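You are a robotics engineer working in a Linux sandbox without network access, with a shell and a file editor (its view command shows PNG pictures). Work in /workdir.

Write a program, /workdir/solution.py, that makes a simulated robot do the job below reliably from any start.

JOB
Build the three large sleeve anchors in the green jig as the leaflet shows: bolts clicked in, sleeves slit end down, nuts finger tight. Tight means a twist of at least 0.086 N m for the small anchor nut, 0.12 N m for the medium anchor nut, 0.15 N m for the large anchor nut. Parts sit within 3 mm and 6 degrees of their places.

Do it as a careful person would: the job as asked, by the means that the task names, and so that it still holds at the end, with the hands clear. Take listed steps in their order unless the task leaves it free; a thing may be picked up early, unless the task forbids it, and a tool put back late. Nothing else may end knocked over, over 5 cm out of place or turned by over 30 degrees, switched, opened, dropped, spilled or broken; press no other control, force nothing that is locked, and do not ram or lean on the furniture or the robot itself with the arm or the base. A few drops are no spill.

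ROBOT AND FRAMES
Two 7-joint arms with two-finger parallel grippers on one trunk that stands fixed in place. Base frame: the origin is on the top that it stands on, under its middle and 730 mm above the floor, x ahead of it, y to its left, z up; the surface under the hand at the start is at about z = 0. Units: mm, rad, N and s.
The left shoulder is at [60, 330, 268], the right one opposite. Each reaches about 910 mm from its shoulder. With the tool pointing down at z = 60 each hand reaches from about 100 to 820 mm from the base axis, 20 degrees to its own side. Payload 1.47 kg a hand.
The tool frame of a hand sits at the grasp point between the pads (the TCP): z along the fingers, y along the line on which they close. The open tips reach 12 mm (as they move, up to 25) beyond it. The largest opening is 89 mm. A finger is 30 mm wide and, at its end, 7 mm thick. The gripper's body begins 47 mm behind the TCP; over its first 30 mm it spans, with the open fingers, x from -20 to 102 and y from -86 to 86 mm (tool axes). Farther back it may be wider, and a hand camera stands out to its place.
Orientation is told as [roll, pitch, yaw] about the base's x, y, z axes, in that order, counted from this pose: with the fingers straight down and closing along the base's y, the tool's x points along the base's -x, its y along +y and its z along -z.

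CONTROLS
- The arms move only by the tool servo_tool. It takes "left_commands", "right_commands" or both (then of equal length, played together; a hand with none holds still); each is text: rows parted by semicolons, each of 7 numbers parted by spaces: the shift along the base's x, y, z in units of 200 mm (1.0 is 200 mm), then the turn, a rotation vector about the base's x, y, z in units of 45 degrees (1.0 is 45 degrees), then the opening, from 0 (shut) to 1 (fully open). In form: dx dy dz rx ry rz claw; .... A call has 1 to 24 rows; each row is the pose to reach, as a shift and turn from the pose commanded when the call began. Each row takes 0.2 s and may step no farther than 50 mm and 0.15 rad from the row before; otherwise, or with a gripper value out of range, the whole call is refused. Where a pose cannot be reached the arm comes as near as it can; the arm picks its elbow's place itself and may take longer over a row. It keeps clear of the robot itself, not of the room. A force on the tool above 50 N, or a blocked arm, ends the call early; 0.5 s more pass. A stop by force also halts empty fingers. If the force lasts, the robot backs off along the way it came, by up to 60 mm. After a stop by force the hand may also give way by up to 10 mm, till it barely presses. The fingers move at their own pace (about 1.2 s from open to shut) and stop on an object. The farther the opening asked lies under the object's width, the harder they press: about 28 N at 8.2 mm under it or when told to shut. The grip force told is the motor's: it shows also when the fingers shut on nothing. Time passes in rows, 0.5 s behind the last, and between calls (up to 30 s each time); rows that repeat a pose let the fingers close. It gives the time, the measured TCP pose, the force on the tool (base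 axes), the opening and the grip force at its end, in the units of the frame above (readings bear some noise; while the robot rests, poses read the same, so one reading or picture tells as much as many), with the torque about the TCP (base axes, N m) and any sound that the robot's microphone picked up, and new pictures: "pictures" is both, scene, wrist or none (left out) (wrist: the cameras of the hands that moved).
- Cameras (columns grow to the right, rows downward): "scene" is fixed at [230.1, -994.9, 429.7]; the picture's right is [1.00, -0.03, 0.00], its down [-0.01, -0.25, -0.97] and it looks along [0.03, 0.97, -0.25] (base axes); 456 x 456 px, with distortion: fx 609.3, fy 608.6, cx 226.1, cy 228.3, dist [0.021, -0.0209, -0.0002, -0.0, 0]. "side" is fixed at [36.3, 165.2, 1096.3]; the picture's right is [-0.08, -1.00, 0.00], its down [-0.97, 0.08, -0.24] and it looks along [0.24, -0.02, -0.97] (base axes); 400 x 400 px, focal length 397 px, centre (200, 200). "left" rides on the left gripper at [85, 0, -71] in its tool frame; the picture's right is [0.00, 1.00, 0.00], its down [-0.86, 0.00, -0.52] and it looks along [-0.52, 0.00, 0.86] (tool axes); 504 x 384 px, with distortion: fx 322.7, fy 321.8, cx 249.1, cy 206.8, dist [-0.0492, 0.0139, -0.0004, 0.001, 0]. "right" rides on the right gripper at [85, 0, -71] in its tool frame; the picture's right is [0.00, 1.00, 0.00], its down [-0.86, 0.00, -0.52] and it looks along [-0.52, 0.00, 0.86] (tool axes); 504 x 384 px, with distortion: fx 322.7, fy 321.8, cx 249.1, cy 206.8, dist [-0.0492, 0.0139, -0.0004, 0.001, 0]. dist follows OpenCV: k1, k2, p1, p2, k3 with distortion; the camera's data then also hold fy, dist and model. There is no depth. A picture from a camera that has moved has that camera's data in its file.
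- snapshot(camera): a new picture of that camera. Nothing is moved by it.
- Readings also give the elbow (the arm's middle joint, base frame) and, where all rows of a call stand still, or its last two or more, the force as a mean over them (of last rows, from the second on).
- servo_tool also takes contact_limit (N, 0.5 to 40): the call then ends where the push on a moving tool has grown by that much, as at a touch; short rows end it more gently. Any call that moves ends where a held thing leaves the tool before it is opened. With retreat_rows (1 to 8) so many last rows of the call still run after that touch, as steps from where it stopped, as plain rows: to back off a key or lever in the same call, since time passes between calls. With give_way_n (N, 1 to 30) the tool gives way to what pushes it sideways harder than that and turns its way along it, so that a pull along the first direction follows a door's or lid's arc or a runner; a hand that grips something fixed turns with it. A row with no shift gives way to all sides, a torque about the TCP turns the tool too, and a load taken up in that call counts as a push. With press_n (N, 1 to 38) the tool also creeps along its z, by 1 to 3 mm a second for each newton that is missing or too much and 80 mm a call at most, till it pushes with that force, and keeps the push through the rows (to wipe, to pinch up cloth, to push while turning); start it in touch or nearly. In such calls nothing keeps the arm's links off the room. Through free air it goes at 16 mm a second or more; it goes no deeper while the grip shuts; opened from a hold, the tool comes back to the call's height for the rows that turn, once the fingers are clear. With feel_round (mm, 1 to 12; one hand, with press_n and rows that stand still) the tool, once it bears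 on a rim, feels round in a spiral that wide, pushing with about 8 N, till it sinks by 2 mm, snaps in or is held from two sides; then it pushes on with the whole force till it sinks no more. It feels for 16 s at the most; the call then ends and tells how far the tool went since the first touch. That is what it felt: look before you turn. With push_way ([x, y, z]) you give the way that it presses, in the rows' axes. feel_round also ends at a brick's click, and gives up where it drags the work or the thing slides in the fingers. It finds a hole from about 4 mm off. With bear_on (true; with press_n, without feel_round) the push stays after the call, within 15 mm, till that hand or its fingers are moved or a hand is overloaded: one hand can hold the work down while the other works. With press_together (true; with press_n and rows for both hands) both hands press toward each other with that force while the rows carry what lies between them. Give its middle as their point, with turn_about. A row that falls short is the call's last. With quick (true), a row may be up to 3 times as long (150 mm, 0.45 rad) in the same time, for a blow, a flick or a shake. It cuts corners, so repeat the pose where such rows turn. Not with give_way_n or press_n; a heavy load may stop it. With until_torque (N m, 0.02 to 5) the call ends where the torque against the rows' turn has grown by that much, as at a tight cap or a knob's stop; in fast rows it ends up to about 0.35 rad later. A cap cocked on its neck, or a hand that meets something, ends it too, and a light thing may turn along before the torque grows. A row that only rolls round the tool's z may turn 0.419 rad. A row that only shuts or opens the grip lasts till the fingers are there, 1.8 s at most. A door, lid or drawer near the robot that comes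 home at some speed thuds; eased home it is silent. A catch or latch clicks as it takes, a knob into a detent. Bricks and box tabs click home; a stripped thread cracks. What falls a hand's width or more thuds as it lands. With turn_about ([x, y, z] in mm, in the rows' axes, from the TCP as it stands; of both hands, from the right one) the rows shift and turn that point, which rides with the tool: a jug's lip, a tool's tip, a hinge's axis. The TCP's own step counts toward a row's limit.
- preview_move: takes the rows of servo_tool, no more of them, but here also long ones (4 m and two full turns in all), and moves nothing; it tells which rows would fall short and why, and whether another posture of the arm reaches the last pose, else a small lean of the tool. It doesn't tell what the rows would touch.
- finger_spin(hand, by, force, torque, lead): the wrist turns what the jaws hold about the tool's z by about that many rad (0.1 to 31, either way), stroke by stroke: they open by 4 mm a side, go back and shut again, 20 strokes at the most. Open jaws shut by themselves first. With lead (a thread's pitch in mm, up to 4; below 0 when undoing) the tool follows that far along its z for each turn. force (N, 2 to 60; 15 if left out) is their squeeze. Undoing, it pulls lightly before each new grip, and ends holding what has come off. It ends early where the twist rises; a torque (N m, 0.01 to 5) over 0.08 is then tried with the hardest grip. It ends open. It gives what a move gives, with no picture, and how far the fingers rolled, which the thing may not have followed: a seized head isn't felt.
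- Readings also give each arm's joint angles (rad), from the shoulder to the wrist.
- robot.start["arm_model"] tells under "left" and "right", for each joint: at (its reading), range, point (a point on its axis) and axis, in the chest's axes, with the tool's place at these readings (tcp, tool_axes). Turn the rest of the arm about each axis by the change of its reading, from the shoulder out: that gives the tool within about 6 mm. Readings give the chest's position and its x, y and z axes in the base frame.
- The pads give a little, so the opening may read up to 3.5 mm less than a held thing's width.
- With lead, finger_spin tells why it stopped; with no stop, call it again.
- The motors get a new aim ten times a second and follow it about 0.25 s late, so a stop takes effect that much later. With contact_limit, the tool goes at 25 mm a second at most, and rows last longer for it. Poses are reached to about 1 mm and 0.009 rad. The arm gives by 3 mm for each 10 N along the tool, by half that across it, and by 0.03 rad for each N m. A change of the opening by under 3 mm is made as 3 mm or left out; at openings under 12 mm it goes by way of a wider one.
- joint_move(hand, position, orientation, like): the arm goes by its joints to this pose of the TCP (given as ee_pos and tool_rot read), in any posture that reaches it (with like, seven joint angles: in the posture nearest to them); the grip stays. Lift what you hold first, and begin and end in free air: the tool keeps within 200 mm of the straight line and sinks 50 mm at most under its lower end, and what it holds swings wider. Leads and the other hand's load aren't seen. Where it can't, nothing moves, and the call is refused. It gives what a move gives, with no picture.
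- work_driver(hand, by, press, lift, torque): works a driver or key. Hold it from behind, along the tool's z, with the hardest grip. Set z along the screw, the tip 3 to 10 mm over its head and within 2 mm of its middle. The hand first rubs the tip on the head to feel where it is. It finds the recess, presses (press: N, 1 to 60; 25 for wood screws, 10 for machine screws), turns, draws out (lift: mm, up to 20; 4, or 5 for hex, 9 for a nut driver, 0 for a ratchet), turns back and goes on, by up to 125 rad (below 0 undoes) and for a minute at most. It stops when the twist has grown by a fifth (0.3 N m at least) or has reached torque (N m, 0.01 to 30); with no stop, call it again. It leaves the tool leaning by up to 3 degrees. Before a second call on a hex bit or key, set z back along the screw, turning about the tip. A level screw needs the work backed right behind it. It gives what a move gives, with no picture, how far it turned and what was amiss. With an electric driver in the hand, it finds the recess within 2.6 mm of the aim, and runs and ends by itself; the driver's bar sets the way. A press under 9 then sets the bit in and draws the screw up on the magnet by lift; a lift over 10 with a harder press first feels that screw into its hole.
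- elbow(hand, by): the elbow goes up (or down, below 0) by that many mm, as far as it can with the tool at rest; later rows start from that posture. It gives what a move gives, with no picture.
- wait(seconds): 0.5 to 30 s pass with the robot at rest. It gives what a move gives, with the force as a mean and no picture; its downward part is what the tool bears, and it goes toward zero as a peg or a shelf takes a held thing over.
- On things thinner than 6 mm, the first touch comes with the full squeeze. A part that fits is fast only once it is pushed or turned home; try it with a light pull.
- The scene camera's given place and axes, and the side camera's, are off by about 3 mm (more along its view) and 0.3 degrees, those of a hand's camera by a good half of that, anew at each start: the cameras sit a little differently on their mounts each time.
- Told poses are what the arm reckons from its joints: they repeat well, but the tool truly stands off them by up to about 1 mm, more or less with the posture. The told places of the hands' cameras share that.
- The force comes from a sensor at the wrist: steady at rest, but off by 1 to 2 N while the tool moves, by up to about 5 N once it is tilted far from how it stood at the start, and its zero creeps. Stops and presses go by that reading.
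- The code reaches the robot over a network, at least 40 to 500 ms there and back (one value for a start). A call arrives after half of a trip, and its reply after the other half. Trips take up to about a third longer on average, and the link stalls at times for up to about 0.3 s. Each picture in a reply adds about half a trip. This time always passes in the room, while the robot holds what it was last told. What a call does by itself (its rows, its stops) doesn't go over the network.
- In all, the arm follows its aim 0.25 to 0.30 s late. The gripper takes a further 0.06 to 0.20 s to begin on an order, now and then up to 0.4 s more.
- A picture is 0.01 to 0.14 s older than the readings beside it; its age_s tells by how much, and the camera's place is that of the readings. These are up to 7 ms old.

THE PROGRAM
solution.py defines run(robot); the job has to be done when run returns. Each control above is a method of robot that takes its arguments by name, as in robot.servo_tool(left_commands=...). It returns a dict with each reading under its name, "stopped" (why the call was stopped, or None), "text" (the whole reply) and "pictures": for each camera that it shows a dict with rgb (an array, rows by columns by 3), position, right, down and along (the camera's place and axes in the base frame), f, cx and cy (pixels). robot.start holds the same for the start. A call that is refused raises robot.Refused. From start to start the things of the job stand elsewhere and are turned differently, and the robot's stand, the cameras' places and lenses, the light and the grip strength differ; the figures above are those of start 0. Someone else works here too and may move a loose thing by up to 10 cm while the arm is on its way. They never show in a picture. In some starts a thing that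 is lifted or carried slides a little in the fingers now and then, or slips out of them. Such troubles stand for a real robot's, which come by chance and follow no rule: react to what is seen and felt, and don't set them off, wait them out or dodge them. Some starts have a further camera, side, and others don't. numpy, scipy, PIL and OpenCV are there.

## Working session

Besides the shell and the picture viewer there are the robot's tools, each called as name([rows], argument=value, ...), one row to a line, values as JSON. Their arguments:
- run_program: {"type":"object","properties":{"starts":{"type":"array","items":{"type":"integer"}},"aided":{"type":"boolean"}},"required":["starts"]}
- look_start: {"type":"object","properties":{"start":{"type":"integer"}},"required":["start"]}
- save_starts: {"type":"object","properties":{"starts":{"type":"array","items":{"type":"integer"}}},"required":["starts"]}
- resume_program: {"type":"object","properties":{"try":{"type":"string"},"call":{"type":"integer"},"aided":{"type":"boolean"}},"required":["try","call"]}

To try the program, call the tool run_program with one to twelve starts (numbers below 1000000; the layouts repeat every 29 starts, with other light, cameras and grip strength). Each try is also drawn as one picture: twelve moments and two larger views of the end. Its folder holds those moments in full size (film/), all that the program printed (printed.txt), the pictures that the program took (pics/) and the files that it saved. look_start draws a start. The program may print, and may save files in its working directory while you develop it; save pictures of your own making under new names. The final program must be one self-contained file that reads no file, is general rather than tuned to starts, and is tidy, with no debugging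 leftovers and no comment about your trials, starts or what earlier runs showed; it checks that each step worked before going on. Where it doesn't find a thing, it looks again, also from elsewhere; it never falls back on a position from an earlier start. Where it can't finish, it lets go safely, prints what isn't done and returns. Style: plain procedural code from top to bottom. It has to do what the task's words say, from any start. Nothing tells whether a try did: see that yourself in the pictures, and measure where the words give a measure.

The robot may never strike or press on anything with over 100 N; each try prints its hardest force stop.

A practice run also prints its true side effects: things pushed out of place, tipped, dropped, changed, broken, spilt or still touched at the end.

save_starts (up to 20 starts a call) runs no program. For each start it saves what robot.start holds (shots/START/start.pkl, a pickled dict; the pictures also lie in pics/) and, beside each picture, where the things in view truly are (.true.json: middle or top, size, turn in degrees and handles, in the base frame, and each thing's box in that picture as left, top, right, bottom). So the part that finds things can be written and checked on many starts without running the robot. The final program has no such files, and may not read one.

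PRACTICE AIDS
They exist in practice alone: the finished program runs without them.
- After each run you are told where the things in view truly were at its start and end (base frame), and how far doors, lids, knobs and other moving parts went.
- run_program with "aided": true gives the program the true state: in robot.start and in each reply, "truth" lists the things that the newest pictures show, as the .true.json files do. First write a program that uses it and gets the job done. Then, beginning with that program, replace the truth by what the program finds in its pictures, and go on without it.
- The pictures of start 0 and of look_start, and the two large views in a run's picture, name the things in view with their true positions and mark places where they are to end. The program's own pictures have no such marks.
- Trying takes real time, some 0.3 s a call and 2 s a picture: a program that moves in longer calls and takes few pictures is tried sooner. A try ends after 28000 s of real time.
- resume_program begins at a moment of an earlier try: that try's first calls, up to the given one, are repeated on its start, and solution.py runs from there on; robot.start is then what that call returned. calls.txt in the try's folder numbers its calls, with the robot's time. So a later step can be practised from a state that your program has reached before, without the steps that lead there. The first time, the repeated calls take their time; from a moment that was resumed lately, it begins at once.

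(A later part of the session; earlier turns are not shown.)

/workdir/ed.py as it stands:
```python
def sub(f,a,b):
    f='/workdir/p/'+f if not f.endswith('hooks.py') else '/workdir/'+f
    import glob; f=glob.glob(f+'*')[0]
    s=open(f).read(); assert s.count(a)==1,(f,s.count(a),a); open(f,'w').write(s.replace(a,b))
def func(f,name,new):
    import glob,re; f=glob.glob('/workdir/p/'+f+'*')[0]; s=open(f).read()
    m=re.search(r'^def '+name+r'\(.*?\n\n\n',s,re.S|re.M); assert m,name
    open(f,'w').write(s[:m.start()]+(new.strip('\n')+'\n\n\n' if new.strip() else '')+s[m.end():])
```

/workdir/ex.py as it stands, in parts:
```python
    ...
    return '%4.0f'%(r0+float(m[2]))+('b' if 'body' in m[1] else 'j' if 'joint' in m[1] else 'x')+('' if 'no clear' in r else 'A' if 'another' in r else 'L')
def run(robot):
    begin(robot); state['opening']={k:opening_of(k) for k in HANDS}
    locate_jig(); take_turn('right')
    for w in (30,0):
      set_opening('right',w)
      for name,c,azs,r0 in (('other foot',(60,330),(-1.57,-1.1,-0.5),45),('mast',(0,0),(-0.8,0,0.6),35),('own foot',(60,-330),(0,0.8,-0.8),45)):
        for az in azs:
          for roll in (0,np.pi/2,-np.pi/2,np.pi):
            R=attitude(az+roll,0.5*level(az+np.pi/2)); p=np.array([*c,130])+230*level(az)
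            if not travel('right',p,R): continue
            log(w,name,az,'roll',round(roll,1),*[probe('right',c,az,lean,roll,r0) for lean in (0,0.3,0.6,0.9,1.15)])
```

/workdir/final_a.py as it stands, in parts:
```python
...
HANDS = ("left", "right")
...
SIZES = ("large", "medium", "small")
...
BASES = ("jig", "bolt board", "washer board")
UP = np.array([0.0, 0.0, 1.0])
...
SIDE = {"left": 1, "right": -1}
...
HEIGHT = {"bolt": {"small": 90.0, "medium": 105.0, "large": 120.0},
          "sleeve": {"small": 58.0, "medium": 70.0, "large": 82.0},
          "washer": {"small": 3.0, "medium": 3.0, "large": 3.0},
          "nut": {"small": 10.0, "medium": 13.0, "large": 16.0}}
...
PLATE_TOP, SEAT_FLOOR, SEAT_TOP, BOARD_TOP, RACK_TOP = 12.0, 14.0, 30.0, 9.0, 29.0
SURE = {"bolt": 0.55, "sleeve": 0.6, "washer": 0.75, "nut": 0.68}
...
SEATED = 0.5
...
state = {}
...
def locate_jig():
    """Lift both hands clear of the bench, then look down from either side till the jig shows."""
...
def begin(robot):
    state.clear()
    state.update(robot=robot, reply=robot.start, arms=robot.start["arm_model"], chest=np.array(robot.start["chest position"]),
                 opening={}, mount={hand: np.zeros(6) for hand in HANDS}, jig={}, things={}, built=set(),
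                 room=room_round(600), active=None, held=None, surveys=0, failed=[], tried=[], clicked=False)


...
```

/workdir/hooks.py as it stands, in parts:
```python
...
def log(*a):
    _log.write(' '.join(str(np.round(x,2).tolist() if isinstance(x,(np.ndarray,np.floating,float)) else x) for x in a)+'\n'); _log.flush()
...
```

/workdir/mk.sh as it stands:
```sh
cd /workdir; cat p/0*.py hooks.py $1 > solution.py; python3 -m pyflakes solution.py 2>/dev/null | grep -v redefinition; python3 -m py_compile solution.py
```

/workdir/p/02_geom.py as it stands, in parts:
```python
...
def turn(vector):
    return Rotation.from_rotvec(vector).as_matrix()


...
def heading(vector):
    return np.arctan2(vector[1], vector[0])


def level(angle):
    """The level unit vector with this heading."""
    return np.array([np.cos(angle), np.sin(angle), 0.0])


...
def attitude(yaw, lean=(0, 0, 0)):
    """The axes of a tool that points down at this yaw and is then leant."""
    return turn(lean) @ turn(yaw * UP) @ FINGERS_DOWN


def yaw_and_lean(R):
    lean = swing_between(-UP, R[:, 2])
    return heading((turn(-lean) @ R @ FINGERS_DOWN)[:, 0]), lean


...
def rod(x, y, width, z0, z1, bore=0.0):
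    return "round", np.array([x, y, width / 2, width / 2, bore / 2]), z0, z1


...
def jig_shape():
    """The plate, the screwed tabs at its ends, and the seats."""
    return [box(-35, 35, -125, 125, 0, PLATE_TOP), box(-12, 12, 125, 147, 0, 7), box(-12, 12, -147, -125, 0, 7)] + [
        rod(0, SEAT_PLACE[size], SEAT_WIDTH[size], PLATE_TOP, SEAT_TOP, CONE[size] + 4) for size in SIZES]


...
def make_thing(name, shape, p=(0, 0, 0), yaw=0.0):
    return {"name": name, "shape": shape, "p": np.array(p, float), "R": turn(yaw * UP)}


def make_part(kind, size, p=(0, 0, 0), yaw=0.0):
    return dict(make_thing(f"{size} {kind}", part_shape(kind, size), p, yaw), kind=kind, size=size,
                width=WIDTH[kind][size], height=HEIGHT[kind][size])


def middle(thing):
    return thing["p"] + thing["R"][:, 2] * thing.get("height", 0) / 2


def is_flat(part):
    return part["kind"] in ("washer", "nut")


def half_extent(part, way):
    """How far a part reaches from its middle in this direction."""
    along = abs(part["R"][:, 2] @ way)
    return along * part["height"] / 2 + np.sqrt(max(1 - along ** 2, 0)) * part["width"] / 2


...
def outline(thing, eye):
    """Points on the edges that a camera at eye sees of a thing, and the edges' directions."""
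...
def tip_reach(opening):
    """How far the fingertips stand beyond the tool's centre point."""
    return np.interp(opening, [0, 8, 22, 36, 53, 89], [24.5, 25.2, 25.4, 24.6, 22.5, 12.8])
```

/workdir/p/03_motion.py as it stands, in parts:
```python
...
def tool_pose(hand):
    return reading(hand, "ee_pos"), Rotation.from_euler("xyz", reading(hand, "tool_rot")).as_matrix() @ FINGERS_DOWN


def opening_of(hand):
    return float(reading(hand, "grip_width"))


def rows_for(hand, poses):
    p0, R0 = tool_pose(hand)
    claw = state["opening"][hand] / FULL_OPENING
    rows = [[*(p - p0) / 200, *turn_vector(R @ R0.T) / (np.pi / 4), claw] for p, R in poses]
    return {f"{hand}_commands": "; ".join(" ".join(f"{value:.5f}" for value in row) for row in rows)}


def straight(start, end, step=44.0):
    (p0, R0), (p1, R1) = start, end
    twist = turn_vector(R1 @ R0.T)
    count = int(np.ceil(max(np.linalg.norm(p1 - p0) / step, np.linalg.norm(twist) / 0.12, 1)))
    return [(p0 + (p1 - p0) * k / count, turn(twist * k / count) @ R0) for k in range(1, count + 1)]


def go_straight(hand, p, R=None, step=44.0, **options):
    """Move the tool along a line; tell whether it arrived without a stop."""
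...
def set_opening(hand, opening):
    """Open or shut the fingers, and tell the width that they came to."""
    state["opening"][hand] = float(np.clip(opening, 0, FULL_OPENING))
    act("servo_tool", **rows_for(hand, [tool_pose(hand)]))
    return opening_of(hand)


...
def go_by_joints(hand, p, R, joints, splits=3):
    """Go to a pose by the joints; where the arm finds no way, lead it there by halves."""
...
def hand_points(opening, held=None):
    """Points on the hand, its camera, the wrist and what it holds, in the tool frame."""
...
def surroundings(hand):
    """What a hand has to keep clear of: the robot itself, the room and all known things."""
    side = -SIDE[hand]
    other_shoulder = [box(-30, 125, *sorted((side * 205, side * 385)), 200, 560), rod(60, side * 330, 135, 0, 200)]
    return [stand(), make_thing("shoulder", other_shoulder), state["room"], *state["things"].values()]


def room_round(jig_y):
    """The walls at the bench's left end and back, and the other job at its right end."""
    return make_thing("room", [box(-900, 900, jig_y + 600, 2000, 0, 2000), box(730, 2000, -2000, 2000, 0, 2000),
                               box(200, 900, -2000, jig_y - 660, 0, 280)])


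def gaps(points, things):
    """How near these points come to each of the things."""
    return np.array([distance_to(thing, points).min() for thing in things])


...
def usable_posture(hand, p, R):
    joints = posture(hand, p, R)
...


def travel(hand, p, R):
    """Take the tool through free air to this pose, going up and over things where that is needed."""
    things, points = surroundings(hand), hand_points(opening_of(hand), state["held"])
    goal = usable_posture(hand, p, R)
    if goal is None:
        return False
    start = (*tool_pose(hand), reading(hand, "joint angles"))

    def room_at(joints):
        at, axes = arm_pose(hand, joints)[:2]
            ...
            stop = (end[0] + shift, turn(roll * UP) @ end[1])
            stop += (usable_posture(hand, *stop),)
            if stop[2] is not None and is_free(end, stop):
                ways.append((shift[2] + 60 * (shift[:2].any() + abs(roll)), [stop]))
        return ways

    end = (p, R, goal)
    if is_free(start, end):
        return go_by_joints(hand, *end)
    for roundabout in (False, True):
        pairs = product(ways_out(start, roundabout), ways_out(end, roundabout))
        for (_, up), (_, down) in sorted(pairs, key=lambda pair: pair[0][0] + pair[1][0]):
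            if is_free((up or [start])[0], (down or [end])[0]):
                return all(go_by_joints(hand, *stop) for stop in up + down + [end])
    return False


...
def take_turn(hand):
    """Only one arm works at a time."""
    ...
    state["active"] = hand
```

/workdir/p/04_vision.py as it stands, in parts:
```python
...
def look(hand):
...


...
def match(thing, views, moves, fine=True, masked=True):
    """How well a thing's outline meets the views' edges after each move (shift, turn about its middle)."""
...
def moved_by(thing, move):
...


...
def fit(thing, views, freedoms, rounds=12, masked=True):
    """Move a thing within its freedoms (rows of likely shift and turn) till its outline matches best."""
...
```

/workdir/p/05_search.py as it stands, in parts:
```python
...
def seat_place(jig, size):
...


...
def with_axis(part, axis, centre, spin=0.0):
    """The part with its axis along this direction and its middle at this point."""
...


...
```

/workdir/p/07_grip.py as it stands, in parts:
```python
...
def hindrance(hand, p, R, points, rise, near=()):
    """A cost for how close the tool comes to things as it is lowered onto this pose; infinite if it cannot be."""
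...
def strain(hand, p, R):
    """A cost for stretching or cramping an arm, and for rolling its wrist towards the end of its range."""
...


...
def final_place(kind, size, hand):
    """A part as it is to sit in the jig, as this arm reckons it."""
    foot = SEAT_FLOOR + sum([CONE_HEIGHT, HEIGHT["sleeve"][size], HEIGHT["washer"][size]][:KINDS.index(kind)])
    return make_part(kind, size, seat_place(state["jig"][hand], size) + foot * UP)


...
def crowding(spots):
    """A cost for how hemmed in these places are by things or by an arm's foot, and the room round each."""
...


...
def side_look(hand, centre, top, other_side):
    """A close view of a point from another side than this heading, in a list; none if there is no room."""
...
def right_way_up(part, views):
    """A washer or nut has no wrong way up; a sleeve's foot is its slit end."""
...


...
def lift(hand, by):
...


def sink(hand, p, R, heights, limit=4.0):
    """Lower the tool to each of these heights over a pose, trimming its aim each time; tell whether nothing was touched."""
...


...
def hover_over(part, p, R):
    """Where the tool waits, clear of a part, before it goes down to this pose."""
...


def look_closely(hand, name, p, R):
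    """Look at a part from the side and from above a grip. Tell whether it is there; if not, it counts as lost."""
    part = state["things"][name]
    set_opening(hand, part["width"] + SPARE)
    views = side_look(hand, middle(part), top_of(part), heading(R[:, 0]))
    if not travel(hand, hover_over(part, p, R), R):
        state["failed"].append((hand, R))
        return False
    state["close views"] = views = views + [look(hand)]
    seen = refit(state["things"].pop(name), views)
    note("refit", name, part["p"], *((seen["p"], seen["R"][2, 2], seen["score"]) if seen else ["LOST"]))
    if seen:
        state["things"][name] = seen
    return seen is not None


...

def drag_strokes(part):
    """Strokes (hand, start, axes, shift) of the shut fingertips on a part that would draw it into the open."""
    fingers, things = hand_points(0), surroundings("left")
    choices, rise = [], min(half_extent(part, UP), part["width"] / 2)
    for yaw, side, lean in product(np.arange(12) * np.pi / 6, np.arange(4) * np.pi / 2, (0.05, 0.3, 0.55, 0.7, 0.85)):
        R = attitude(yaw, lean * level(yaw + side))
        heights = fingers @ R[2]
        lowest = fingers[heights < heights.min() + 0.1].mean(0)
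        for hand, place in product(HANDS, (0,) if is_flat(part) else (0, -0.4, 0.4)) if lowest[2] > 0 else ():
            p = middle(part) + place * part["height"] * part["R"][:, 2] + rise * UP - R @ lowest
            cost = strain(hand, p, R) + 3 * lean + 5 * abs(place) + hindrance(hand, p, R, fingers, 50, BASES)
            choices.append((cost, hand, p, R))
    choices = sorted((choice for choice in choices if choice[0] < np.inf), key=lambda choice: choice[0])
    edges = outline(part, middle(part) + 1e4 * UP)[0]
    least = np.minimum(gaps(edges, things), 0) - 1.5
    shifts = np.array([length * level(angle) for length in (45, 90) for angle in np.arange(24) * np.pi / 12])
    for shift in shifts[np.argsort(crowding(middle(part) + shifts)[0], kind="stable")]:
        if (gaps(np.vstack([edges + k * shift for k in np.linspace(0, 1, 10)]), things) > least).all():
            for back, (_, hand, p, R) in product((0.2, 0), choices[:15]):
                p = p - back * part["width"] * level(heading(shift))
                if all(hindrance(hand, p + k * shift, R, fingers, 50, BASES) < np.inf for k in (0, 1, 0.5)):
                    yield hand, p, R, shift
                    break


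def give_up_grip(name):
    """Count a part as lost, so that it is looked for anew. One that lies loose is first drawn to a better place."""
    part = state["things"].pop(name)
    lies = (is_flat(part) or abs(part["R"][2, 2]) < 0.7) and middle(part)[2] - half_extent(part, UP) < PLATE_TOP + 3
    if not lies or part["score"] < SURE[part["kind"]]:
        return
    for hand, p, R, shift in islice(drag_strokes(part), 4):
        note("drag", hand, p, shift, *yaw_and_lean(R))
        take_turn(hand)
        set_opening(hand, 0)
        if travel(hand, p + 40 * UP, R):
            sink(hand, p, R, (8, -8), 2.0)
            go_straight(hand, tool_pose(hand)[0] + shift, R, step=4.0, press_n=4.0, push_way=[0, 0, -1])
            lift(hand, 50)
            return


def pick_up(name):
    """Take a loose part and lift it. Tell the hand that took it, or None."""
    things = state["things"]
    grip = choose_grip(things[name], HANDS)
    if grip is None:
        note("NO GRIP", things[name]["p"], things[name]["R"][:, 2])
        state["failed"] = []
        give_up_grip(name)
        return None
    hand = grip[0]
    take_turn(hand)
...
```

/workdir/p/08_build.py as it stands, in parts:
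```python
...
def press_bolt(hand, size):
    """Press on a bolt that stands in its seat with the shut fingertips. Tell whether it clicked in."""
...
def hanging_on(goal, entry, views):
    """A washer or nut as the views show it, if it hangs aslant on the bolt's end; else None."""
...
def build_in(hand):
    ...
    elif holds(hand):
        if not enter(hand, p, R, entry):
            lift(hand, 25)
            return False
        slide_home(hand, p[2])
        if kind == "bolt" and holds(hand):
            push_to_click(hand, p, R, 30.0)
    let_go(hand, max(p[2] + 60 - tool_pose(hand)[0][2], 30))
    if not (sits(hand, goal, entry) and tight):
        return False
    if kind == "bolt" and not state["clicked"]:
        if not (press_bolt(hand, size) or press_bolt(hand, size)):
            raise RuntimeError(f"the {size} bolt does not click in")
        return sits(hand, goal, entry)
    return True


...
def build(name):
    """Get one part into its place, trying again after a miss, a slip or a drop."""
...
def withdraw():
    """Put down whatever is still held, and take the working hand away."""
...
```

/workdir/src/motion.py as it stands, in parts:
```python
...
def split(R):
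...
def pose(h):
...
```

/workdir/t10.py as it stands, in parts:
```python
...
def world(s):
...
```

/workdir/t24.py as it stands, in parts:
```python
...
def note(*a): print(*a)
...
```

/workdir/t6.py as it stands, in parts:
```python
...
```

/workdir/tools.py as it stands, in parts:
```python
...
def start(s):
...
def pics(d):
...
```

```bash
cd /workdir && cp -r p p_032 && python3 - <<'E'
from ed import *
# --- seating check
func('08','sits','''
def seen_at_seat(goal, entry, views):
    """A part as the views best show it: in its place, or stuck higher up."""
    is_nut = goal["kind"] == "nut"
    rises = np.outer(np.arange(0, entry + 2, 0.5), (0, 0, 1, 0, 0, 0))
    guesses = [dict(goal, R=turn(spin * UP)) for spin in np.radians([0, 20, 40] if is_nut else [0])]
    guesses += [moved_by(guess, rises[match(guess, views, rises).argmax()]) for guess in guesses]
    return max((fit(guess, views, np.diag([1, 1, 1, 0, 0, 0.2 * is_nut])) for guess in guesses), key=lambda part: part["score"])


def sits(hand, goal, entry):
    """Look from up to four sides whether a part is in its place. One that is stuck is kept in mind, to be taken off."""
    things, name = state["things"], goal["name"]
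    things[name] = goal
    top = SEAT_FLOOR + HEIGHT["bolt"][goal["size"]]
    views = [look(hand)]
    for aside in (0, np.pi / 2, 0):
        views += side_look(hand, goal["p"], top, heading(tool_pose(hand)[1][:, 0]) + aside)
        seen = right_way_up(seen_at_seat(goal, entry, views), views)
        note("sits", name, seen["p"] - goal["p"], seen["score"])
        if seen["score"] > SEATED and np.linalg.norm(seen["p"] - goal["p"]) < 3:
            things[name] = seen
            return True
    things[name] = seen if seen["score"] > SEATED else is_flat(goal) and hanging_on(goal, entry, views)
    if not things[name]:
        del things[name]
    return False
''')
sub('08','''    if not (sits(hand, goal, entry) and tight):
        return False
    if kind == "bolt" and not state["clicked"]:
        if not (press_bolt(hand, size) or press_bolt(hand, size)):
            raise RuntimeError(f"the {size} bolt does not click in")
        return sits(hand, goal, entry)
    return True
''','''    if kind != "bolt":
        return sits(hand, goal, entry) and tight
    if not state["clicked"]:
        if not sits(hand, goal, entry):
            return False
        if not (press_bolt(hand, size) or press_bolt(hand, size)):
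            raise RuntimeError(f"the {size} bolt does not click in")
    state["things"][goal["name"]] = goal
    return True
''')
sub('07','''    return make_part(kind, size, seat_place(state["jig"][hand], size) + foot * UP)
''','''    return dict(make_part(kind, size, seat_place(state["jig"][hand], size) + foot * UP), hidden_below=SEAT_TOP - foot)
''')
# --- refused joint moves
sub('03','''def travel(hand, p, R):
''','''def glide(hand, p, R):
    """Go to a pose along a straight line, if that is free. Tell whether the tool got there."""
    things, points = surroundings(hand), hand_points(opening_of(hand), state["held"])
    bodies = [at + points @ axes.T for at, axes in straight(tool_pose(hand), (p, R), 15.0)]
    if any(gaps(body, things).min() < 3 or body[:, 2].min() < 10 for body in bodies):
        return False
    return go_straight(hand, p, R, step=15.0, contact_limit=8.0) and np.linalg.norm(tool_pose(hand)[0] - p) < 3


def go_to(hand, p, R, joints):
    """Go by the joints. Close to the robot itself only straight moves are allowed: glide there, or back out first."""
    if go_by_joints(hand, p, R, joints):
        return True
    if state["reply"]["stopped"]:
        return False
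    note("glide", tool_pose(hand)[0], p)
    if np.linalg.norm(tool_pose(hand)[0] - p) < 150 and glide(hand, p, R):
        return True
    at, axes = tool_pose(hand)
    note("back out", at)
    return glide(hand, at - 70 * axes[:, 2], axes) and go_by_joints(hand, p, R, joints, 0)


def is_allowed(hand, p, R):
    """Ask the robot whether it lets the hand take this pose."""
    text = state["robot"].preview_move(**rows_for(hand, [(p, R)]))["text"]
    note("preview", p, *yaw_and_lean(R), text[-150:])
    return "every row is in reach" in text or "another posture" in text


def travel(hand, p, R):
''')
sub('03','''        return go_by_joints(hand, *end)
''','''        return go_to(hand, *end)
''')
sub('03','''return all(go_by_joints(hand, *stop) for stop in up + down + [end])''','''return all(go_to(hand, *stop) for stop in up + down + [end])''')
# --- dragging
func('07','drag_strokes','''
def touches(part, hand):
    """Poses (cost, place, axes) in which the shut fingertips bear on top of a part, the cheapest first."""
    fingers, choices = hand_points(0), []
    for yaw, side, lean in product(np.arange(12) * np.pi / 6, np.arange(4) * np.pi / 2, (0.05, 0.3, 0.55, 0.7, 0.85, 1.0, 1.15)):
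        R = attitude(yaw, lean * level(yaw + side))
        heights = fingers @ R[2]
        lowest = fingers[heights < heights.min() + 0.1].mean(0)
        for place in ((0,) if is_flat(part) else (0, -0.35, 0.35)) if lowest[2] > 0 else ():
            p = middle(part) + place * part["height"] * part["R"][:, 2] - R @ lowest
            p[2] += min(half_extent(part, UP), part["width"] / 2)
            choices.append((strain(hand, p, R) + 3 * lean + 5 * abs(place) + hindrance(hand, p, R, fingers, 50, BASES), p, R))
    return sorted((choice for choice in choices if choice[0] < np.inf), key=lambda choice: choice[0])


def drag_strokes(part, hand, poses):
    """Strokes (start, axes, shift) that would draw a part into the open. One that can roll is drawn lengthwise."""
    fingers, things = hand_points(0), surroundings("left")
    edges = outline(part, middle(part) + 1e4 * UP)[0]
    least = np.minimum(gaps(edges, things), 0) - 1.5
    ways = [level(angle) for angle in np.arange(24) * np.pi / 12]
    shifts = np.array([length * way for length in (45, 90) for way in ways if is_flat(part) or abs(way @ part["R"][:, 2]) > 0.85])
    for shift in shifts[np.argsort(crowding(middle(part) + shifts)[0], kind="stable")]:
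        if (gaps(np.vstack([edges + k * shift for k in np.linspace(0, 1, 10)]), things) > least).all():
            for back, (_, p, R) in product((0.2 * is_flat(part), 0), poses):
                p = p - back * part["width"] * level(heading(shift))
                if all(hindrance(hand, p + k * shift, R, fingers, 50, BASES) < np.inf for k in (0, 1, 0.5)):
                    if is_allowed(hand, p, R) and is_allowed(hand, p + shift / 2, R):
                        yield p, R, shift
                        break
''')
func('07','give_up_grip','''
def give_up_grip(name):
    """Count a part as lost, so that it is looked for anew. One that lies loose is first drawn to a better place."""
    part = state["things"].pop(name)
    lies = (is_flat(part) or abs(part["R"][2, 2]) < 0.7) and middle(part)[2] - half_extent(part, UP) < PLATE_TOP + 3
    if not lies or part["score"] < SURE[part["kind"]]:
        return
    poses = {hand: touches(part, hand) for hand in HANDS}
    for hand in sorted(filter(poses.get, HANDS), key=lambda hand: poses[hand][0][0]):
        take_turn(hand)
        set_opening(hand, 0)
        allowed = list(islice((pose for pose in poses[hand][:80] if is_allowed(hand, *pose[1:])), 10))
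        for p, R, shift in islice(drag_strokes(part, hand, allowed), 4):
            note("drag", hand, p, shift, *yaw_and_lean(R))
            if travel(hand, p + 40 * UP, R):
                sink(hand, p, R, (8, -8), 2.0)
                go_straight(hand, tool_pose(hand)[0] + shift, R, step=4.0, press_n=4.0, push_way=[0, 0, -1])
                lift(hand, 50)
                return


def count_failure(hand, name, R):
    """Keep a grip that did not work in mind; after every third one, try something else."""
    state["failed"].append((hand, R))
    if len(state["failed"]) % 3 == 0:
        give_up_grip(name)
''')
sub('07','''    if not travel(hand, hover_over(part, p, R), R):
        state["failed"].append((hand, R))
''','''    if not travel(hand, hover_over(part, p, R), R):
        count_failure(hand, name, R)
''')
sub('07','''    state["failed"].append((hand, R))
    if len(state["failed"]) % 3 == 0:
        give_up_grip(name)
    return None
''','''    count_failure(hand, name, R)
    return None
''')
E
cat > mkres.py <<'E'
# mkres.py: a run() that resumes a build; entries: time -> (jig y, part, built, run with the same mounts, active hand)
import sys,pickle
from tools import pics
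K=('bolt','sleeve','washer','nut'); S=('large','medium','small')
def upto(name,extra=()):
    k=name.split()[1]; return [f'{z} {kk}' for kk in K[:K.index(k)] for z in S]+[f'{z} {k}' for z in S if f'{z} {k}'!=name and z in extra]
def t_of(run,call): return float(open(f'runs/{run}/calls.txt').readlines()[call-1].split()[1])
CFG={}
for a in sys.argv[1:]:
    run,call,jy,name,extra,mrun,h=a.split(':'); name=name.replace('_',' ')
    m={c['hand']:c['mount'].tolist() for c in pics('runs/'+mrun)}
    CFG[t_of(run,int(call))]=(int(jy),name,upto(name,[z for z in S if z[0] in extra]),m,h)
open('ex.py','w').write('CFG='+repr(CFG)+'''
def run(robot):
    begin(robot); jy,name,built,mount,h=CFG[min(CFG,key=lambda t:abs(t-robot.start['t']))]
    jig=make_thing('jig',jig_shape(),(290,jy,0)); state['room']=room_round(jy); state['things']['jig']=jig
    state['jig']={k:jig for k in HANDS}; state['mount']={k:np.array(v) for k,v in mount.items()}; state['opening']={k:opening_of(k) for k in HANDS}
    state['active']='left' if h=='l' else 'right'
    for n in built: z,k=n.split(); state['things'][n]=final_place(k,z,'left'); state['built'].add(n)
    state['surveys']=1
    try: build(name)
    except RuntimeError as e: print(e)
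    except Exception:
        import traceback; log(traceback.format_exc())
    withdraw()
''')
print({k:v[:2] for k,v in CFG.items()})
E
python3 mkres.py 032_start137:338:-30:small_sleeve:lm:033_start137:l 032_start144:406:-30:large_nut:ms:033_start144:r; sh mk.sh ex.py; grep -n "hidden_below" p/*.py
```

```text
{643.4: (-30, 'small sleeve'), 1075.3: (-30, 'large nut')}
p/02_geom.py:168:    edges = edges[edges[:, 2] >= thing.get("hidden_below", -1e9)]
p/05_search.py:141:    return dict(make_part(kind, size, board["p"] + board["R"] @ place), hidden_below=25.0 if kind == "bolt" else -1.0)
p/05_search.py:178:        elif "hidden_below" not in part or "board" not in other["name"]:
p/07_grip.py:47:    return dict(make_part(kind, size, seat_place(state["jig"][hand], size) + foot * UP), hidden_below=SEAT_TOP - foot)
p/07_grip.py:386:    return dict(held, R=R, p=middle(held) * (1, 0, 1) - axis * held["height"] / 2, hidden_below=-1.0)
```

resume_program(try="032_start137", call=338)

```text
start 137: the program ran to its end; ended at 1369 s after 510 calls; force stops 0; side effects: none; picture: runs/036_start137/film.png
truly, at the start (base frame, mm): small slit sleeve middle [162.0, 200.0, 29.0], turned -100.0 degrees; small anchor washer middle [231.0, -358.0, 19.0], turned -89.0 degrees; medium slit sleeve middle [519.0, 310.0, 35.0], turned 176.0 degrees; medium anchor washer middle [227.0, -226.0, 19.0], turned -89.0 degrees; large slit sleeve middle [242.0, 191.0, 50.0], turned 167.0 degrees; large anchor washer middle [229.0, -292.0, 19.0], turned -89.0 degrees; small cone bolt middle [345.0, 195.0, 54.0], turned -90.0 degrees; small anchor nut middle [170.0, -85.0, 5.0], turned 137.0 degrees; medium cone bolt middle [345.0, 305.0, 62.0], turned -90.0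 degrees; medium anchor nut middle [478.0, -329.0, 6.0], turned 163.0 degrees; large cone bolt middle [345.0, 250.0, 69.0], turned -90.0 degrees; large anchor nut middle [380.0, 14.0, 8.0], turned -141.0 degrees; sleeve anchor leaflet middle [537.0, -74.0, 133.0], turned -95.0 degrees; bolt and sleeve board middle [310.0, 250.0, 15.0], turned -90.0 degrees; nut and washer board middle [194.0, -292.0, 11.0], turned -89.0 degrees
truly, at the end (base frame, mm): small slit sleeve middle [93.0, 260.0, 8.0], turned 109.0 degrees; small anchor washer middle [231.0, -358.0, 19.0], turned -89.0 degrees; medium slit sleeve middle [290.0, -30.0, 67.0], turned 116.0 degrees; medium anchor washer middle [227.0, -226.0, 19.0], turned -89.0 degrees; large slit sleeve middle [290.0, -115.0, 73.0], turned 31.0 degrees; large anchor washer middle [229.0, -292.0, 19.0], turned -89.0 degrees; small cone bolt middle [290.0, 55.0, 59.0], turned -104.0 degrees; small anchor nut middle [170.0, -85.0, 5.0], turned 137.0 degrees; medium cone bolt middle [290.0, -30.0, 67.0], turned -136.0 degrees; medium anchor nut middle [478.0, -329.0, 6.0], turned 163.0 degrees; large cone bolt middle [290.0, -115.0, 74.0], turned -139.0 degrees; large anchor nut middle [380.0, 14.0, 8.0], turned -141.0 degrees
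the small sleeve could not be put in its place
```

resume_program(try="032_start144", call=406)

```text
start 144: the program ran to its end; ended at 1344 s after 88 calls; force stops 0; side effects: none; picture: runs/037_start144/film.png
truly, at the start (base frame, mm): small slit sleeve middle [243.0, 99.0, 29.0], turned 59.0 degrees; small anchor washer middle [291.0, -405.0, 19.0], turned -89.0 degrees; medium slit sleeve middle [197.0, -15.0, 35.0], turned -54.0 degrees; medium anchor washer middle [289.0, -273.0, 19.0], turned -89.0 degrees; large slit sleeve middle [61.0, 168.0, 41.0], turned 112.0 degrees; large anchor washer middle [290.0, -339.0, 19.0], turned -89.0 degrees; small cone bolt middle [348.0, 245.0, 54.0], turned -80.0 degrees; small anchor nut middle [367.0, 27.0, 5.0], turned 121.0 degrees; medium cone bolt middle [328.0, 353.0, 62.0], turned -80.0 degrees; medium anchor nut middle [442.0, -351.0, 6.0], turned -17.0 degrees; large cone bolt middle [338.0, 299.0, 69.0], turned -80.0 degrees; large anchor nut middle [172.0, -336.0, 13.0], turned -66.0 degrees; sleeve anchor leaflet middle [517.0, -59.0, 133.0], turned -94.0 degrees; nut and washer board middle [255.0, -339.0, 11.0], turned -89.0 degrees; bolt and sleeve board middle [304.0, 293.0, 15.0], turned -80.0 degrees
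truly, at the end (base frame, mm): small slit sleeve middle [290.0, 56.0, 61.0], turned 58.0 degrees; small anchor washer middle [290.0, 56.0, 92.0], turned -14.0 degrees; medium slit sleeve middle [290.0, -29.0, 67.0], turned -40.0 degrees; medium anchor washer middle [290.0, -30.0, 104.0], turned -45.0 degrees; large slit sleeve middle [290.0, -115.0, 73.0], turned -158.0 degrees; large anchor washer middle [290.0, -115.0, 116.0], turned -44.0 degrees; small cone bolt middle [290.0, 55.0, 59.0], turned -90.0 degrees; small anchor nut middle [290.0, 55.0, 98.0], turned -59.0 degrees; medium cone bolt middle [290.0, -30.0, 67.0], turned -140.0 degrees; medium anchor nut middle [290.0, -30.0, 111.0], turned 139.0 degrees; large cone bolt middle [290.0, -115.0, 74.0], turned -139.0 degrees; large anchor nut middle [290.0, -115.0, 125.0], turned 169.0 degrees
```

```bash
cd /workdir; grep -v "^  #\|^  pic" runs/037_start144/log.txt | cut -c1-200 | head -50; echo ======; grep -v "^  #\|^  pic\|^stock" runs/036_start137/log.txt | cut -c1-230 | head -24; grep -c preview runs/036_start137/log.txt; grep -c "^drag" runs/036_start137/log.txt
```

```text
== large nut
stock jig:0.00 large bolt:0.00 medium bolt:0.00 small bolt:0.00 large sleeve:0.00 medium sleeve:0.00 small sleeve:0.00 large washer:0.00 medium washer:0.00 small washer:0.00 medium nut:0.00 small nut:
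== large nut
  REFUSED joint_move [174.84489923280134, -330.66049810550396, 81.6385114387145] it found no way there; nothing moved
  REFUSED joint_move [174.84489923280134, -330.66049810550396, 81.6385114387145] it found no way there; nothing moved
  REFUSED joint_move [174.84489923280134, -330.66049810550396, 81.6385114387145] it found no way there; nothing moved
  REFUSED joint_move [174.84489923280134, -330.66049810550396, 81.6385114387145] it found no way there; nothing moved
glide [180.1, -339.6, 87.5] [174.84, -330.66, 81.64]
refit large nut [173.5, -335.93, 5.14] [174.23, -336.0, 5.49] 0.93 1.04
grip right [179.82, -328.83, 35.99] -2.76 [-0.29, 0.34, 0.0]
set down [159.09, -59.26, 36.87] -2.09 [-0.68, 0.39, 0.0]
hold large nut [0.0, -3.0] 0.94 1.0
== large nut
refit large nut [149.52, -74.89, 0.0] [149.52, -75.26, 0.04] 1.0 1.19
grip right [149.52, -75.26, 26.99] -3.13 [-0.0, 0.0, 0.0]
hold large nut [-0.5, -1.5] 0.77 0.77
aim [290.13, -114.87, 144.66] -2.36 [0.0, -0.0, 0.0]
nut on [-0.63, 0.47, -8.16]
felt [-1.23, -0.23, -8.06] [4.0, 2.9, 3.9]
spun [-1.03, -0.33, 3.64] None
spun [-0.13, 0.07, -0.66] the twist at the wrist rose to the torque asked for
sits large nut [-0.58, 0.24, 0.34] 0.85
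======
== small sleeve
== small sleeve
NO GRIP [65.98, 251.16, 6.86] [0.94, 0.33, 0.01]
preview [98.36, 252.07, 38.67] 0.52 [0.61, 0.35, -0.0] would fall short: row 1 (row 1: the arm would meet the robot's body; short by 61.0 mm and 0.244 rad; no clear posture reaches the last pose from here)
preview [98.36, 252.07, 38.67] -2.62 [0.61, 0.35, -0.0] would fall short: row 1 (row 1: the arm would meet the robot's body; short by 63.0 mm and 0.122 rad; no clear posture reaches the last pose from here)
preview [93.34, 250.72, 38.67] 3.14 [0.7, -0.0, 0.0] would fall short: row 1 (row 1: the arm would meet the robot's body; short by 85.0 mm and 0.122 rad; no clear posture reaches the last pose from here)
preview [93.34, 250.72, 38.67] 0.0 [0.7, -0.0, 0.0] ould fall short: row 1 (row 1: the arm would meet the robot's body; short by 239.0 mm and 0.855 rad; no clear posture reaches the last pose from here)
preview [117.52, 258.79, 38.85] -2.62 [0.61, 0.35, -0.0] would fall short: row 1 (row 1: the arm would meet the robot's body; short by 43.0 mm and 0.087 rad; no clear posture reaches the last pose from here)
preview [117.52, 258.79, 38.85] 0.52 [0.61, 0.35, -0.0]  would fall short: row 1 (row 1: the arm would meet the robot's body; short by 35.0 mm and 0.14 rad; no clear posture reaches the last pose from here)
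preview [112.49, 263.18, 43.68] 1.57 [0.7, -0.0, 0.0] would fall short: row 1 (row 1: the arm would meet the robot's body; short by 64.0 mm and 0.192 rad; no clear posture reaches the last pose from here)
preview [116.8, 267.49, 43.68] 3.14 [0.0, 0.7, -0.0]  would fall short: row 1 (row 1: the arm would meet the robot's body; short by 65.0 mm and 0.14 rad; no clear posture reaches the last pose from here)
preview [121.19, 262.47, 38.85] 1.05 [0.35, 0.61, -0.0] would fall short: row 1 (row 1: the arm would meet the robot's body; short by 45.0 mm and 0.157 rad; no clear posture reaches the last pose from here)
preview [121.19, 262.47, 38.85] -2.09 [0.35, 0.61, -0.0] would fall short: row 1 (row 1: the arm would meet the robot's body; short by 39.0 mm and 0.087 rad; no clear posture reaches the last pose from here)
preview [114.65, 263.76, 43.68] 2.09 [0.61, 0.35, -0.0] would fall short: row 1 (row 1: the arm would meet the robot's body; short by 68.0 mm and 0.175 rad; no clear posture reaches the last pose from here)
preview [116.22, 265.34, 43.68] 2.62 [0.35, 0.61, -0.0] would fall short: row 1 (row 1: the arm would meet the robot's body; short by 68.0 mm and 0.157 rad; no clear posture reaches the last pose from here)
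preview [74.18, 244.0, 38.5] 0.0 [0.7, -0.0, 0.0] ould fall short: row 1 (row 1: the arm would meet the robot's body; short by 248.0 mm and 0.873 rad; no clear posture reaches the last pose from here)
preview [77.92, 251.89, 43.33] 2.62 [0.35, 0.61, -0.0] would fall short: row 1 (row 1: the arm would meet the robot's body; short by 79.0 mm and 0.175 rad; no clear posture reaches the last pose from here)
preview [112.49, 257.44, 38.85] 3.14 [0.7, -0.0, 0.0] would fall short: row 1 (row 1: the arm would meet the robot's body; short by 57.0 mm and 0.087 rad; no clear posture reaches the last pose from here)
preview [112.49, 257.44, 38.85] 0.0 [0.7, -0.0, 0.0] ould fall short: row 1 (row 1: the arm would meet the robot's body; short by 229.0 mm and 0.838 rad; no clear posture reaches the last pose from here)
preview [79.21, 245.34, 38.5] 0.52 [0.61, 0.35, -0.0] would fall short: row 1 (row 1: the arm would meet the robot's body; short by 81.0 mm and 0.314 rad; no clear posture reaches the last pose from here)
preview [79.21, 245.34, 38.5] -2.62 [0.61, 0.35, -0.0]  would fall short: row 1 (row 1: the arm would meet the robot's body; short by 76.0 mm and 0.14 rad; no clear posture reaches the last pose from here)
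preview [74.18, 244.0, 38.5] 3.14 [0.7, -0.0, 0.0] would fall short: row 1 (row 1: the arm would meet the robot's body; short by 84.0 mm and 0.122 rad; no clear posture reaches the last pose from here)
== small sleeve
== small sleeve
199
0
```

```bash
cd /workdir && python3 - <<'E'
from ed import *
sub('03','rod(60, side * 330, 135, 0, 200)]','rod(60, side * 330, 135, 75, 200)]')
sub('07','''5 * abs(place) + hindrance(hand, p, R, fingers, 50, BASES), p, R))''','''5 * abs(place) + hindrance(hand, p, R, fingers, 20, near), p, R))''')
sub('07','''    fingers, choices = hand_points(0), []
''','''    fingers, near, choices = hand_points(0), (*BASES, "stand", "shoulder"), []
''')
sub('07','''    fingers, things = hand_points(0), surroundings("left")
    edges''','''    fingers, near, things = hand_points(0), (*BASES, "stand", "shoulder"), surroundings("left")
    edges''')
sub('07','''R, fingers, 50, BASES) < np.inf''','''R, fingers, 20, near) < np.inf''')
sub('07','''            if travel(hand, p + 40 * UP, R):''','''            if travel(hand, p + 20 * UP, R):''')
E
cat > t26.py <<'E'
from t10 import *
def place(th,names):
    for n in names:
        z,k=n.split(); th[n]=final_place(k,z,'left'); state['built'].add(n)
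B=[f'{z} bolt' for z in SIZES]; S=[f'{z} sleeve' for z in SIZES]
th=world(21); place(th,B+S[:2]); del th['small sleeve']
part=with_axis(make_part('sleeve','small'),np.array([0.94,0.33,0]),(93,260,8))
for h in HANDS:
    t=time.time(); P=touches(part,h); print(h,len(P),time.time()-t)
    for c,p,R in P[:60:3]:
        y,l=yaw_and_lean(R); tip=p+24.5*R[:,2]; print('  ',round(c,1),p.round(),round(y,1),round(np.linalg.norm(l),2),'from az',round(heading(-R[:,2]),1),'tip r',np.hypot(*(tip-(60,330,0))[:2]).round())
E
python3 t26.py
```

```text
left 56 0.991884708404541
   1.7 [ 93. 260.  45.] 2.1 0.55 from az -1.0 tip r 65.0
   2.1 [ 96. 254.  41.] -2.6 0.55 from az -1.0 tip r 71.0
   2.2 [ 91. 256.  44.] 1.0 0.7 from az -2.1 tip r 71.0
   2.5 [102. 255.  40.] 1.0 0.7 from az -0.5 tip r 73.0
   2.6 [ 98. 251.  40.] -2.6 0.7 from az -1.0 tip r 72.0
   2.7 [ 88. 251.  40.] -0.5 0.7 from az -2.1 tip r 74.0
   3.4 [ 74. 253.  45.] 2.1 0.55 from az -1.0 tip r 66.0
   3.8 [118. 264.  41.] 1.0 0.55 from az -0.5 tip r 76.0
   3.9 [114. 263.  44.] 2.1 0.7 from az -1.0 tip r 71.0
   3.9 [116. 265.  44.] 2.6 0.7 from az -0.5 tip r 71.0
   3.9 [118. 264.  41.] -2.1 0.55 from az -0.5 tip r 76.0
   3.9 [ 78. 251.  44.] 2.6 0.7 from az -0.5 tip r 71.0
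   4.2 [107. 258.  40.] 2.6 0.7 from az -2.1 tip r 80.0
   4.2 [ 83. 248.  40.] 1.0 0.7 from az -0.5 tip r 74.0
   4.3 [121. 262.  40.] 1.0 0.7 from az -0.5 tip r 77.0
   4.3 [117. 258.  40.] -2.6 0.7 from az -1.0 tip r 76.0
   4.4 [ 79. 245.  40.] -2.6 0.7 from az -1.0 tip r 73.0
   4.4 [112. 257.  40.] 0.0 0.7 from az -1.6 tip r 78.0
   4.4 [ 65. 248.  40.] -1.0 0.7 from az -2.6 tip r 76.0
right 11 2.051957368850708
   3.7 [101. 246.  40.] -1.0 1.15 from az -1.0 tip r 71.0
   5.5 [ 82. 239.  40.] -1.0 1.15 from az -1.0 tip r 72.0
   6.6 [109. 260.  40.] 0.0 1.15 from az -0.0 tip r 75.0
   8.6 [128. 267.  40.] 0.0 1.15 from az -0.0 tip r 78.0
```

```bash
cd /workdir && sh mk.sh ex.py
```

```text
(no output)
```

resume_program(try="032_start137", call=338)

```text
start 137: the program ran to its end; ended at 1378 s after 929 calls; force stops 0; side effects: none; picture: runs/038_start137/film.png
truly, at the start (base frame, mm): small slit sleeve middle [162.0, 200.0, 29.0], turned -100.0 degrees; small anchor washer middle [231.0, -358.0, 19.0], turned -89.0 degrees; medium slit sleeve middle [519.0, 310.0, 35.0], turned 176.0 degrees; medium anchor washer middle [227.0, -226.0, 19.0], turned -89.0 degrees; large slit sleeve middle [242.0, 191.0, 50.0], turned 167.0 degrees; large anchor washer middle [229.0, -292.0, 19.0], turned -89.0 degrees; small cone bolt middle [345.0, 195.0, 54.0], turned -90.0 degrees; small anchor nut middle [170.0, -85.0, 5.0], turned 137.0 degrees; medium cone bolt middle [345.0, 305.0, 62.0], turned -90.0 degrees; medium anchor nut middle [478.0, -329.0, 6.0], turned 163.0 degrees; large cone bolt middle [345.0, 250.0, 69.0], turned -90.0 degrees; large anchor nut middle [380.0, 14.0, 8.0], turned -141.0 degrees; sleeve anchor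 leaflet middle [537.0, -74.0, 133.0], turned -95.0 degrees; bolt and sleeve board middle [310.0, 250.0, 15.0], turned -90.0 degrees; nut and washer board middle [194.0, -292.0, 11.0], turned -89.0 degrees
truly, at the end (base frame, mm): small slit sleeve middle [93.0, 260.0, 8.0], turned 109.0 degrees; small anchor washer middle [231.0, -358.0, 19.0], turned -89.0 degrees; medium slit sleeve middle [290.0, -30.0, 67.0], turned 116.0 degrees; medium anchor washer middle [227.0, -226.0, 19.0], turned -89.0 degrees; large slit sleeve middle [290.0, -115.0, 73.0], turned 31.0 degrees; large anchor washer middle [229.0, -292.0, 19.0], turned -89.0 degrees; small cone bolt middle [290.0, 55.0, 59.0], turned -104.0 degrees; small anchor nut middle [170.0, -85.0, 5.0], turned 137.0 degrees; medium cone bolt middle [290.0, -30.0, 67.0], turned -136.0 degrees; medium anchor nut middle [478.0, -329.0, 6.0], turned 163.0 degrees; large cone bolt middle [290.0, -115.0, 74.0], turned -139.0 degrees; large anchor nut middle [380.0, 14.0, 8.0], turned -141.0 degrees
the small sleeve could not be put in its place
```

```bash
cd /workdir && grep -v "^  #\|^  pic\|^stock" runs/038_start137/log.txt | sed -E "s/would fall short: row 1 \(row 1: the arm would meet//; s/no clear posture reaches the last pose from here/NOCLEAR/" | cut -c1-190 | awk '/^preview/{if(n++>42 && n<80)print; next}{if(m++<40)print}'; grep -c "^drag" runs/038_start137/log.txt; grep "^NO GRIP" runs/038_start137/log.txt
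```

```text
== small sleeve
== small sleeve
NO GRIP [66.0, 251.55, 7.08] [0.94, 0.33, 0.0]
preview [69.19, 245.72, 38.69] -0.52 [0.61, -0.35, 0.0] ould fall short: row 1 (row 1: the arm would meet the robot's body; short by 242.0 mm and 0.733 rad; NOCLEAR)
preview [112.54, 257.76, 38.89] 0.0 [0.7, -0.0, 0.0] ould fall short: row 1 (row 1: the arm would meet the robot's body; short by 229.0 mm and 0.838 rad; NOCLEAR)
preview [82.91, 249.4, 38.69] -2.09 [0.35, 0.61, -0.0]  the robot's body; short by 82.0 mm and 0.175 rad; NOCLEAR)
preview [122.59, 267.81, 38.89] -1.57 [0.0, 0.7, -0.0]  the robot's body; short by 56.0 mm and 0.157 rad; NOCLEAR)
preview [65.51, 249.4, 38.69] -1.05 [0.35, -0.61, 0.0] ould fall short: row 1 (row 1: the arm would meet the robot's body; short by 265.0 mm and 0.663 rad; NOCLEAR)
preview [107.52, 259.11, 38.89] -0.52 [0.61, -0.35, 0.0] ould fall short: row 1 (row 1: the arm would meet the robot's body; short by 227.0 mm and 0.698 rad; NOCLEAR)
preview [101.49, 247.06, 38.92] -1.05 [1.0, 0.58, -0.0]  the robot's body; short by 17.0 mm and 0.035 rad; NOCLEAR)
preview [107.44, 253.0, 38.92] -0.52 [0.58, 1.0, -0.0] ll short: row 1 (row 1: joint 1, 2 at its end (1 is at the shoulder); short by 25.0 mm and 0.07 rad; NOCLEAR)
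preview [116.27, 265.66, 43.72] 2.62 [0.35, 0.61, -0.0]  the robot's body; short by 25.0 mm and 0.052 rad; NOCLEAR)
preview [82.33, 240.36, 38.82] -1.05 [1.0, 0.58, -0.0] .0 mm and 0.017 rad; NOCLEAR; it does with the tool turned by [-0.105, 0.192, 0.471] rad about the base axes)
preview [123.38, 261.56, 41.18] -0.52 [0.5, 0.87, -0.0]  the robot's body; short by 19.0 mm and 0.052 rad; NOCLEAR)
preview [126.6, 259.69, 39.02] -0.52 [0.58, 1.0, -0.0] l short: row 1 (row 1: joint 1, 2 at its end (1 is at the shoulder); short by 30.0 mm and 0.087 rad; NOCLEAR)
preview [88.27, 246.3, 38.82] -0.52 [0.58, 1.0, -0.0] 23.0 mm and 0.07 rad; NOCLEAR; it does with the tool turned by [0.052, 0.401, 0.332] rad about the base axes)
preview [109.61, 261.12, 38.92] 0.0 [0.0, 1.15, -0.0] ould fall short: row 1 (row 1: the arm would meet the robot's body; short by 282.0 mm and 0.908 rad; NOCLEAR)
preview [125.05, 267.81, 41.18] -0.0 [0.0, 1.0, -0.0] ould fall short: row 1 (row 1: the arm would meet the robot's body; short by 254.0 mm and 0.838 rad; NOCLEAR)
preview [128.78, 267.81, 39.02] 0.0 [0.0, 1.15, -0.0]   the robot's body; short by 340.0 mm and 1.1 rad; NOCLEAR)
== small sleeve
== small sleeve
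NO GRIP [66.51, 250.63, 8.2] [0.94, 0.34, -0.01]
preview [93.73, 260.62, 44.58] 2.09 [0.48, 0.27, -0.0]   the robot's body; short by 30.0 mm and 0.07 rad; NOCLEAR)
preview [95.88, 256.9, 44.25] 2.09 [0.61, 0.35, -0.0]   the robot's body; short by 27.0 mm and 0.07 rad; NOCLEAR)
preview [96.93, 255.08, 40.66] 0.52 [0.48, 0.27, -0.0]  the robot's body; short by 15.0 mm and 0.035 rad; NOCLEAR)
preview [96.93, 255.08, 40.66] -2.62 [0.48, 0.27, -0.0]  the robot's body; short by 15.0 mm and 0.087 rad; NOCLEAR)
preview [93.72, 256.32, 44.25] 1.57 [0.7, -0.0, 0.0]  the robot's body; short by 27.0 mm and 0.052 rad; NOCLEAR)
preview [97.46, 258.48, 44.25] 2.62 [0.35, 0.61, -0.0]  the robot's body; short by 25.0 mm and 0.087 rad; NOCLEAR)
preview [91.57, 256.9, 44.25] 1.05 [0.61, -0.35, 0.0]  the robot's body; short by 21.0 mm and 0.035 rad; NOCLEAR)
preview [103.77, 260.63, 39.42] 1.57 [0.0, 0.7, -0.0]  the robot's body; short by 20.0 mm and 0.035 rad; NOCLEAR)
preview [88.7, 251.93, 39.42] 2.62 [0.61, -0.35, 0.0]   the robot's body; short by 20.0 mm and 0.07 rad; NOCLEAR)
preview [102.43, 255.61, 39.42] 1.05 [0.35, 0.61, -0.0]  the robot's body; short by 20.0 mm and 0.035 rad; NOCLEAR)
preview [93.72, 250.58, 39.42] 3.14 [0.7, -0.0, 0.0]   the robot's body; short by 14.0 mm and 0.07 rad; NOCLEAR)
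preview [98.75, 251.93, 39.42] 0.52 [0.61, 0.35, -0.0]  the robot's body; short by 11.0 mm and 0.017 rad; NOCLEAR)
preview [98.75, 251.93, 39.42] -2.62 [0.61, 0.35, -0.0]   the robot's body; short by 11.0 mm and 0.07 rad; NOCLEAR)
preview [93.72, 250.58, 39.42] 0.0 [0.7, -0.0, 0.0]  the robot's body; short by 12.0 mm and 0.035 rad; NOCLEAR)
preview [102.43, 255.61, 39.42] -2.09 [0.35, 0.61, -0.0]  the robot's body; short by 18.0 mm and 0.122 rad; NOCLEAR)
preview [88.7, 251.93, 39.42] -0.52 [0.61, -0.35, 0.0]  the robot's body; short by 21.0 mm and 0.087 rad; NOCLEAR)
preview [103.77, 260.63, 39.42] -1.57 [0.0, 0.7, -0.0] l short: row 1 (row 1: joint 2, 7 at its end (1 is at the shoulder); short by 26.0 mm and 0.157 rad; NOCLEAR)
preview [112.79, 267.62, 44.33] 2.09 [0.48, 0.27, -0.0]   the robot's body; short by 27.0 mm and 0.07 rad; NOCLEAR)
preview [74.68, 253.62, 44.82] 2.09 [0.48, 0.27, -0.0]   the robot's body; short by 29.0 mm and 0.07 rad; NOCLEAR)
preview [112.79, 267.62, 44.33] 2.62 [0.27, 0.48, -0.0]  the robot's body; short by 27.0 mm and 0.087 rad; NOCLEAR)
== small sleeve
== small sleeve
NO GRIP [66.56, 250.53, 7.53] [0.94, 0.35, -0.01]
== small sleeve
== small sleeve
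NO GRIP [66.17, 250.95, 7.4] [0.94, 0.33, -0.0]
== small sleeve
== small sleeve
NO GRIP [65.7, 251.03, 6.95] [0.94, 0.33, -0.0]
== small sleeve
== small sleeve
NO GRIP [66.38, 250.66, 8.4] [0.94, 0.34, -0.02]
== small sleeve
== small sleeve
NO GRIP [66.45, 250.83, 7.52] [0.94, 0.34, -0.01]
== small sleeve
== small sleeve
NO GRIP [66.19, 250.92, 7.59] [0.94, 0.33, -0.0]
== small sleeve
== small sleeve
NO GRIP [65.87, 251.33, 7.34] [0.94, 0.33, 0.0]
== small sleeve
== small sleeve
NO GRIP [66.57, 250.56, 8.38] [0.94, 0.34, -0.02]
0
NO GRIP [66.0, 251.55, 7.08] [0.94, 0.33, 0.0]
NO GRIP [66.51, 250.63, 8.2] [0.94, 0.34, -0.01]
NO GRIP [66.56, 250.53, 7.53] [0.94, 0.35, -0.01]
NO GRIP [66.17, 250.95, 7.4] [0.94, 0.33, -0.0]
NO GRIP [65.7, 251.03, 6.95] [0.94, 0.33, -0.0]
NO GRIP [66.38, 250.66, 8.4] [0.94, 0.34, -0.02]
NO GRIP [66.45, 250.83, 7.52] [0.94, 0.34, -0.01]
NO GRIP [66.19, 250.92, 7.59] [0.94, 0.33, -0.0]
NO GRIP [65.87, 251.33, 7.34] [0.94, 0.33, 0.0]
NO GRIP [66.57, 250.56, 8.38] [0.94, 0.34, -0.02]
```

```bash
cd /workdir && cp ex.py ex_res.py && cat > ex.py <<'E'
import re
def probe(h,c,az,lean,roll):
    R=attitude(az+roll,lean*level(az+np.pi/2))
    w=state['opening'][h]
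    z=1+(15 if abs(np.sin(roll))<0.5 else 7.5+w/2)*np.sin(lean)
    rs=[180,140,125]+list(range(112,49,-3))
    rows=[(np.array([*c,z])+r*level(az)-R[:,2]*tip_reach(w),R) for r in rs]
    r=state['robot'].preview_move(**rows_for(h,rows))['text']
    if 'every row' in r: return ' <52'
    m=re.search(r'short: row ([0-9, ]+)',r)
    if not m: return r[:80]
    bad=[int(x) for x in m[1].replace(',',' ').split()]
    ok=[rs[i] for i in range(24) if i+1 not in bad]
    return '%4d'%min(ok) if ok else '  --'
def run(robot):
    begin(robot); state['opening']={k:opening_of(k) for k in HANDS}
    locate_jig()
    for h in ('right','left'):
      take_turn(h)
      for w in (0,68,89):
        set_opening(h,w)
        for name,c,azs in (('left foot',(60,330),(-1.1,0)),('mast',(0,0),(0.5*SIDE[h]*-1,))):
          for az in azs:
            for roll in (0,np.pi,np.pi/2)[:3 if w==0 else 2]:
              for lean0 in (0.4,0.2,0):
                R=attitude(az+roll+0.2*(roll==0),lean0*level(az+np.pi/2)); p=np.array([*c,170])+210*level(az)
                if usable_posture(h,p,R) is not None and travel(h,p,R):
                    log('R',h,w,name,az,'roll',round(roll,1),*[probe(h,c,az,lean,roll) for lean in (0.15,0.3,0.45,0.6,0.75,0.9,1.1)]); break
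E
sh mk.sh ex.py
```

```text
(no output)
```

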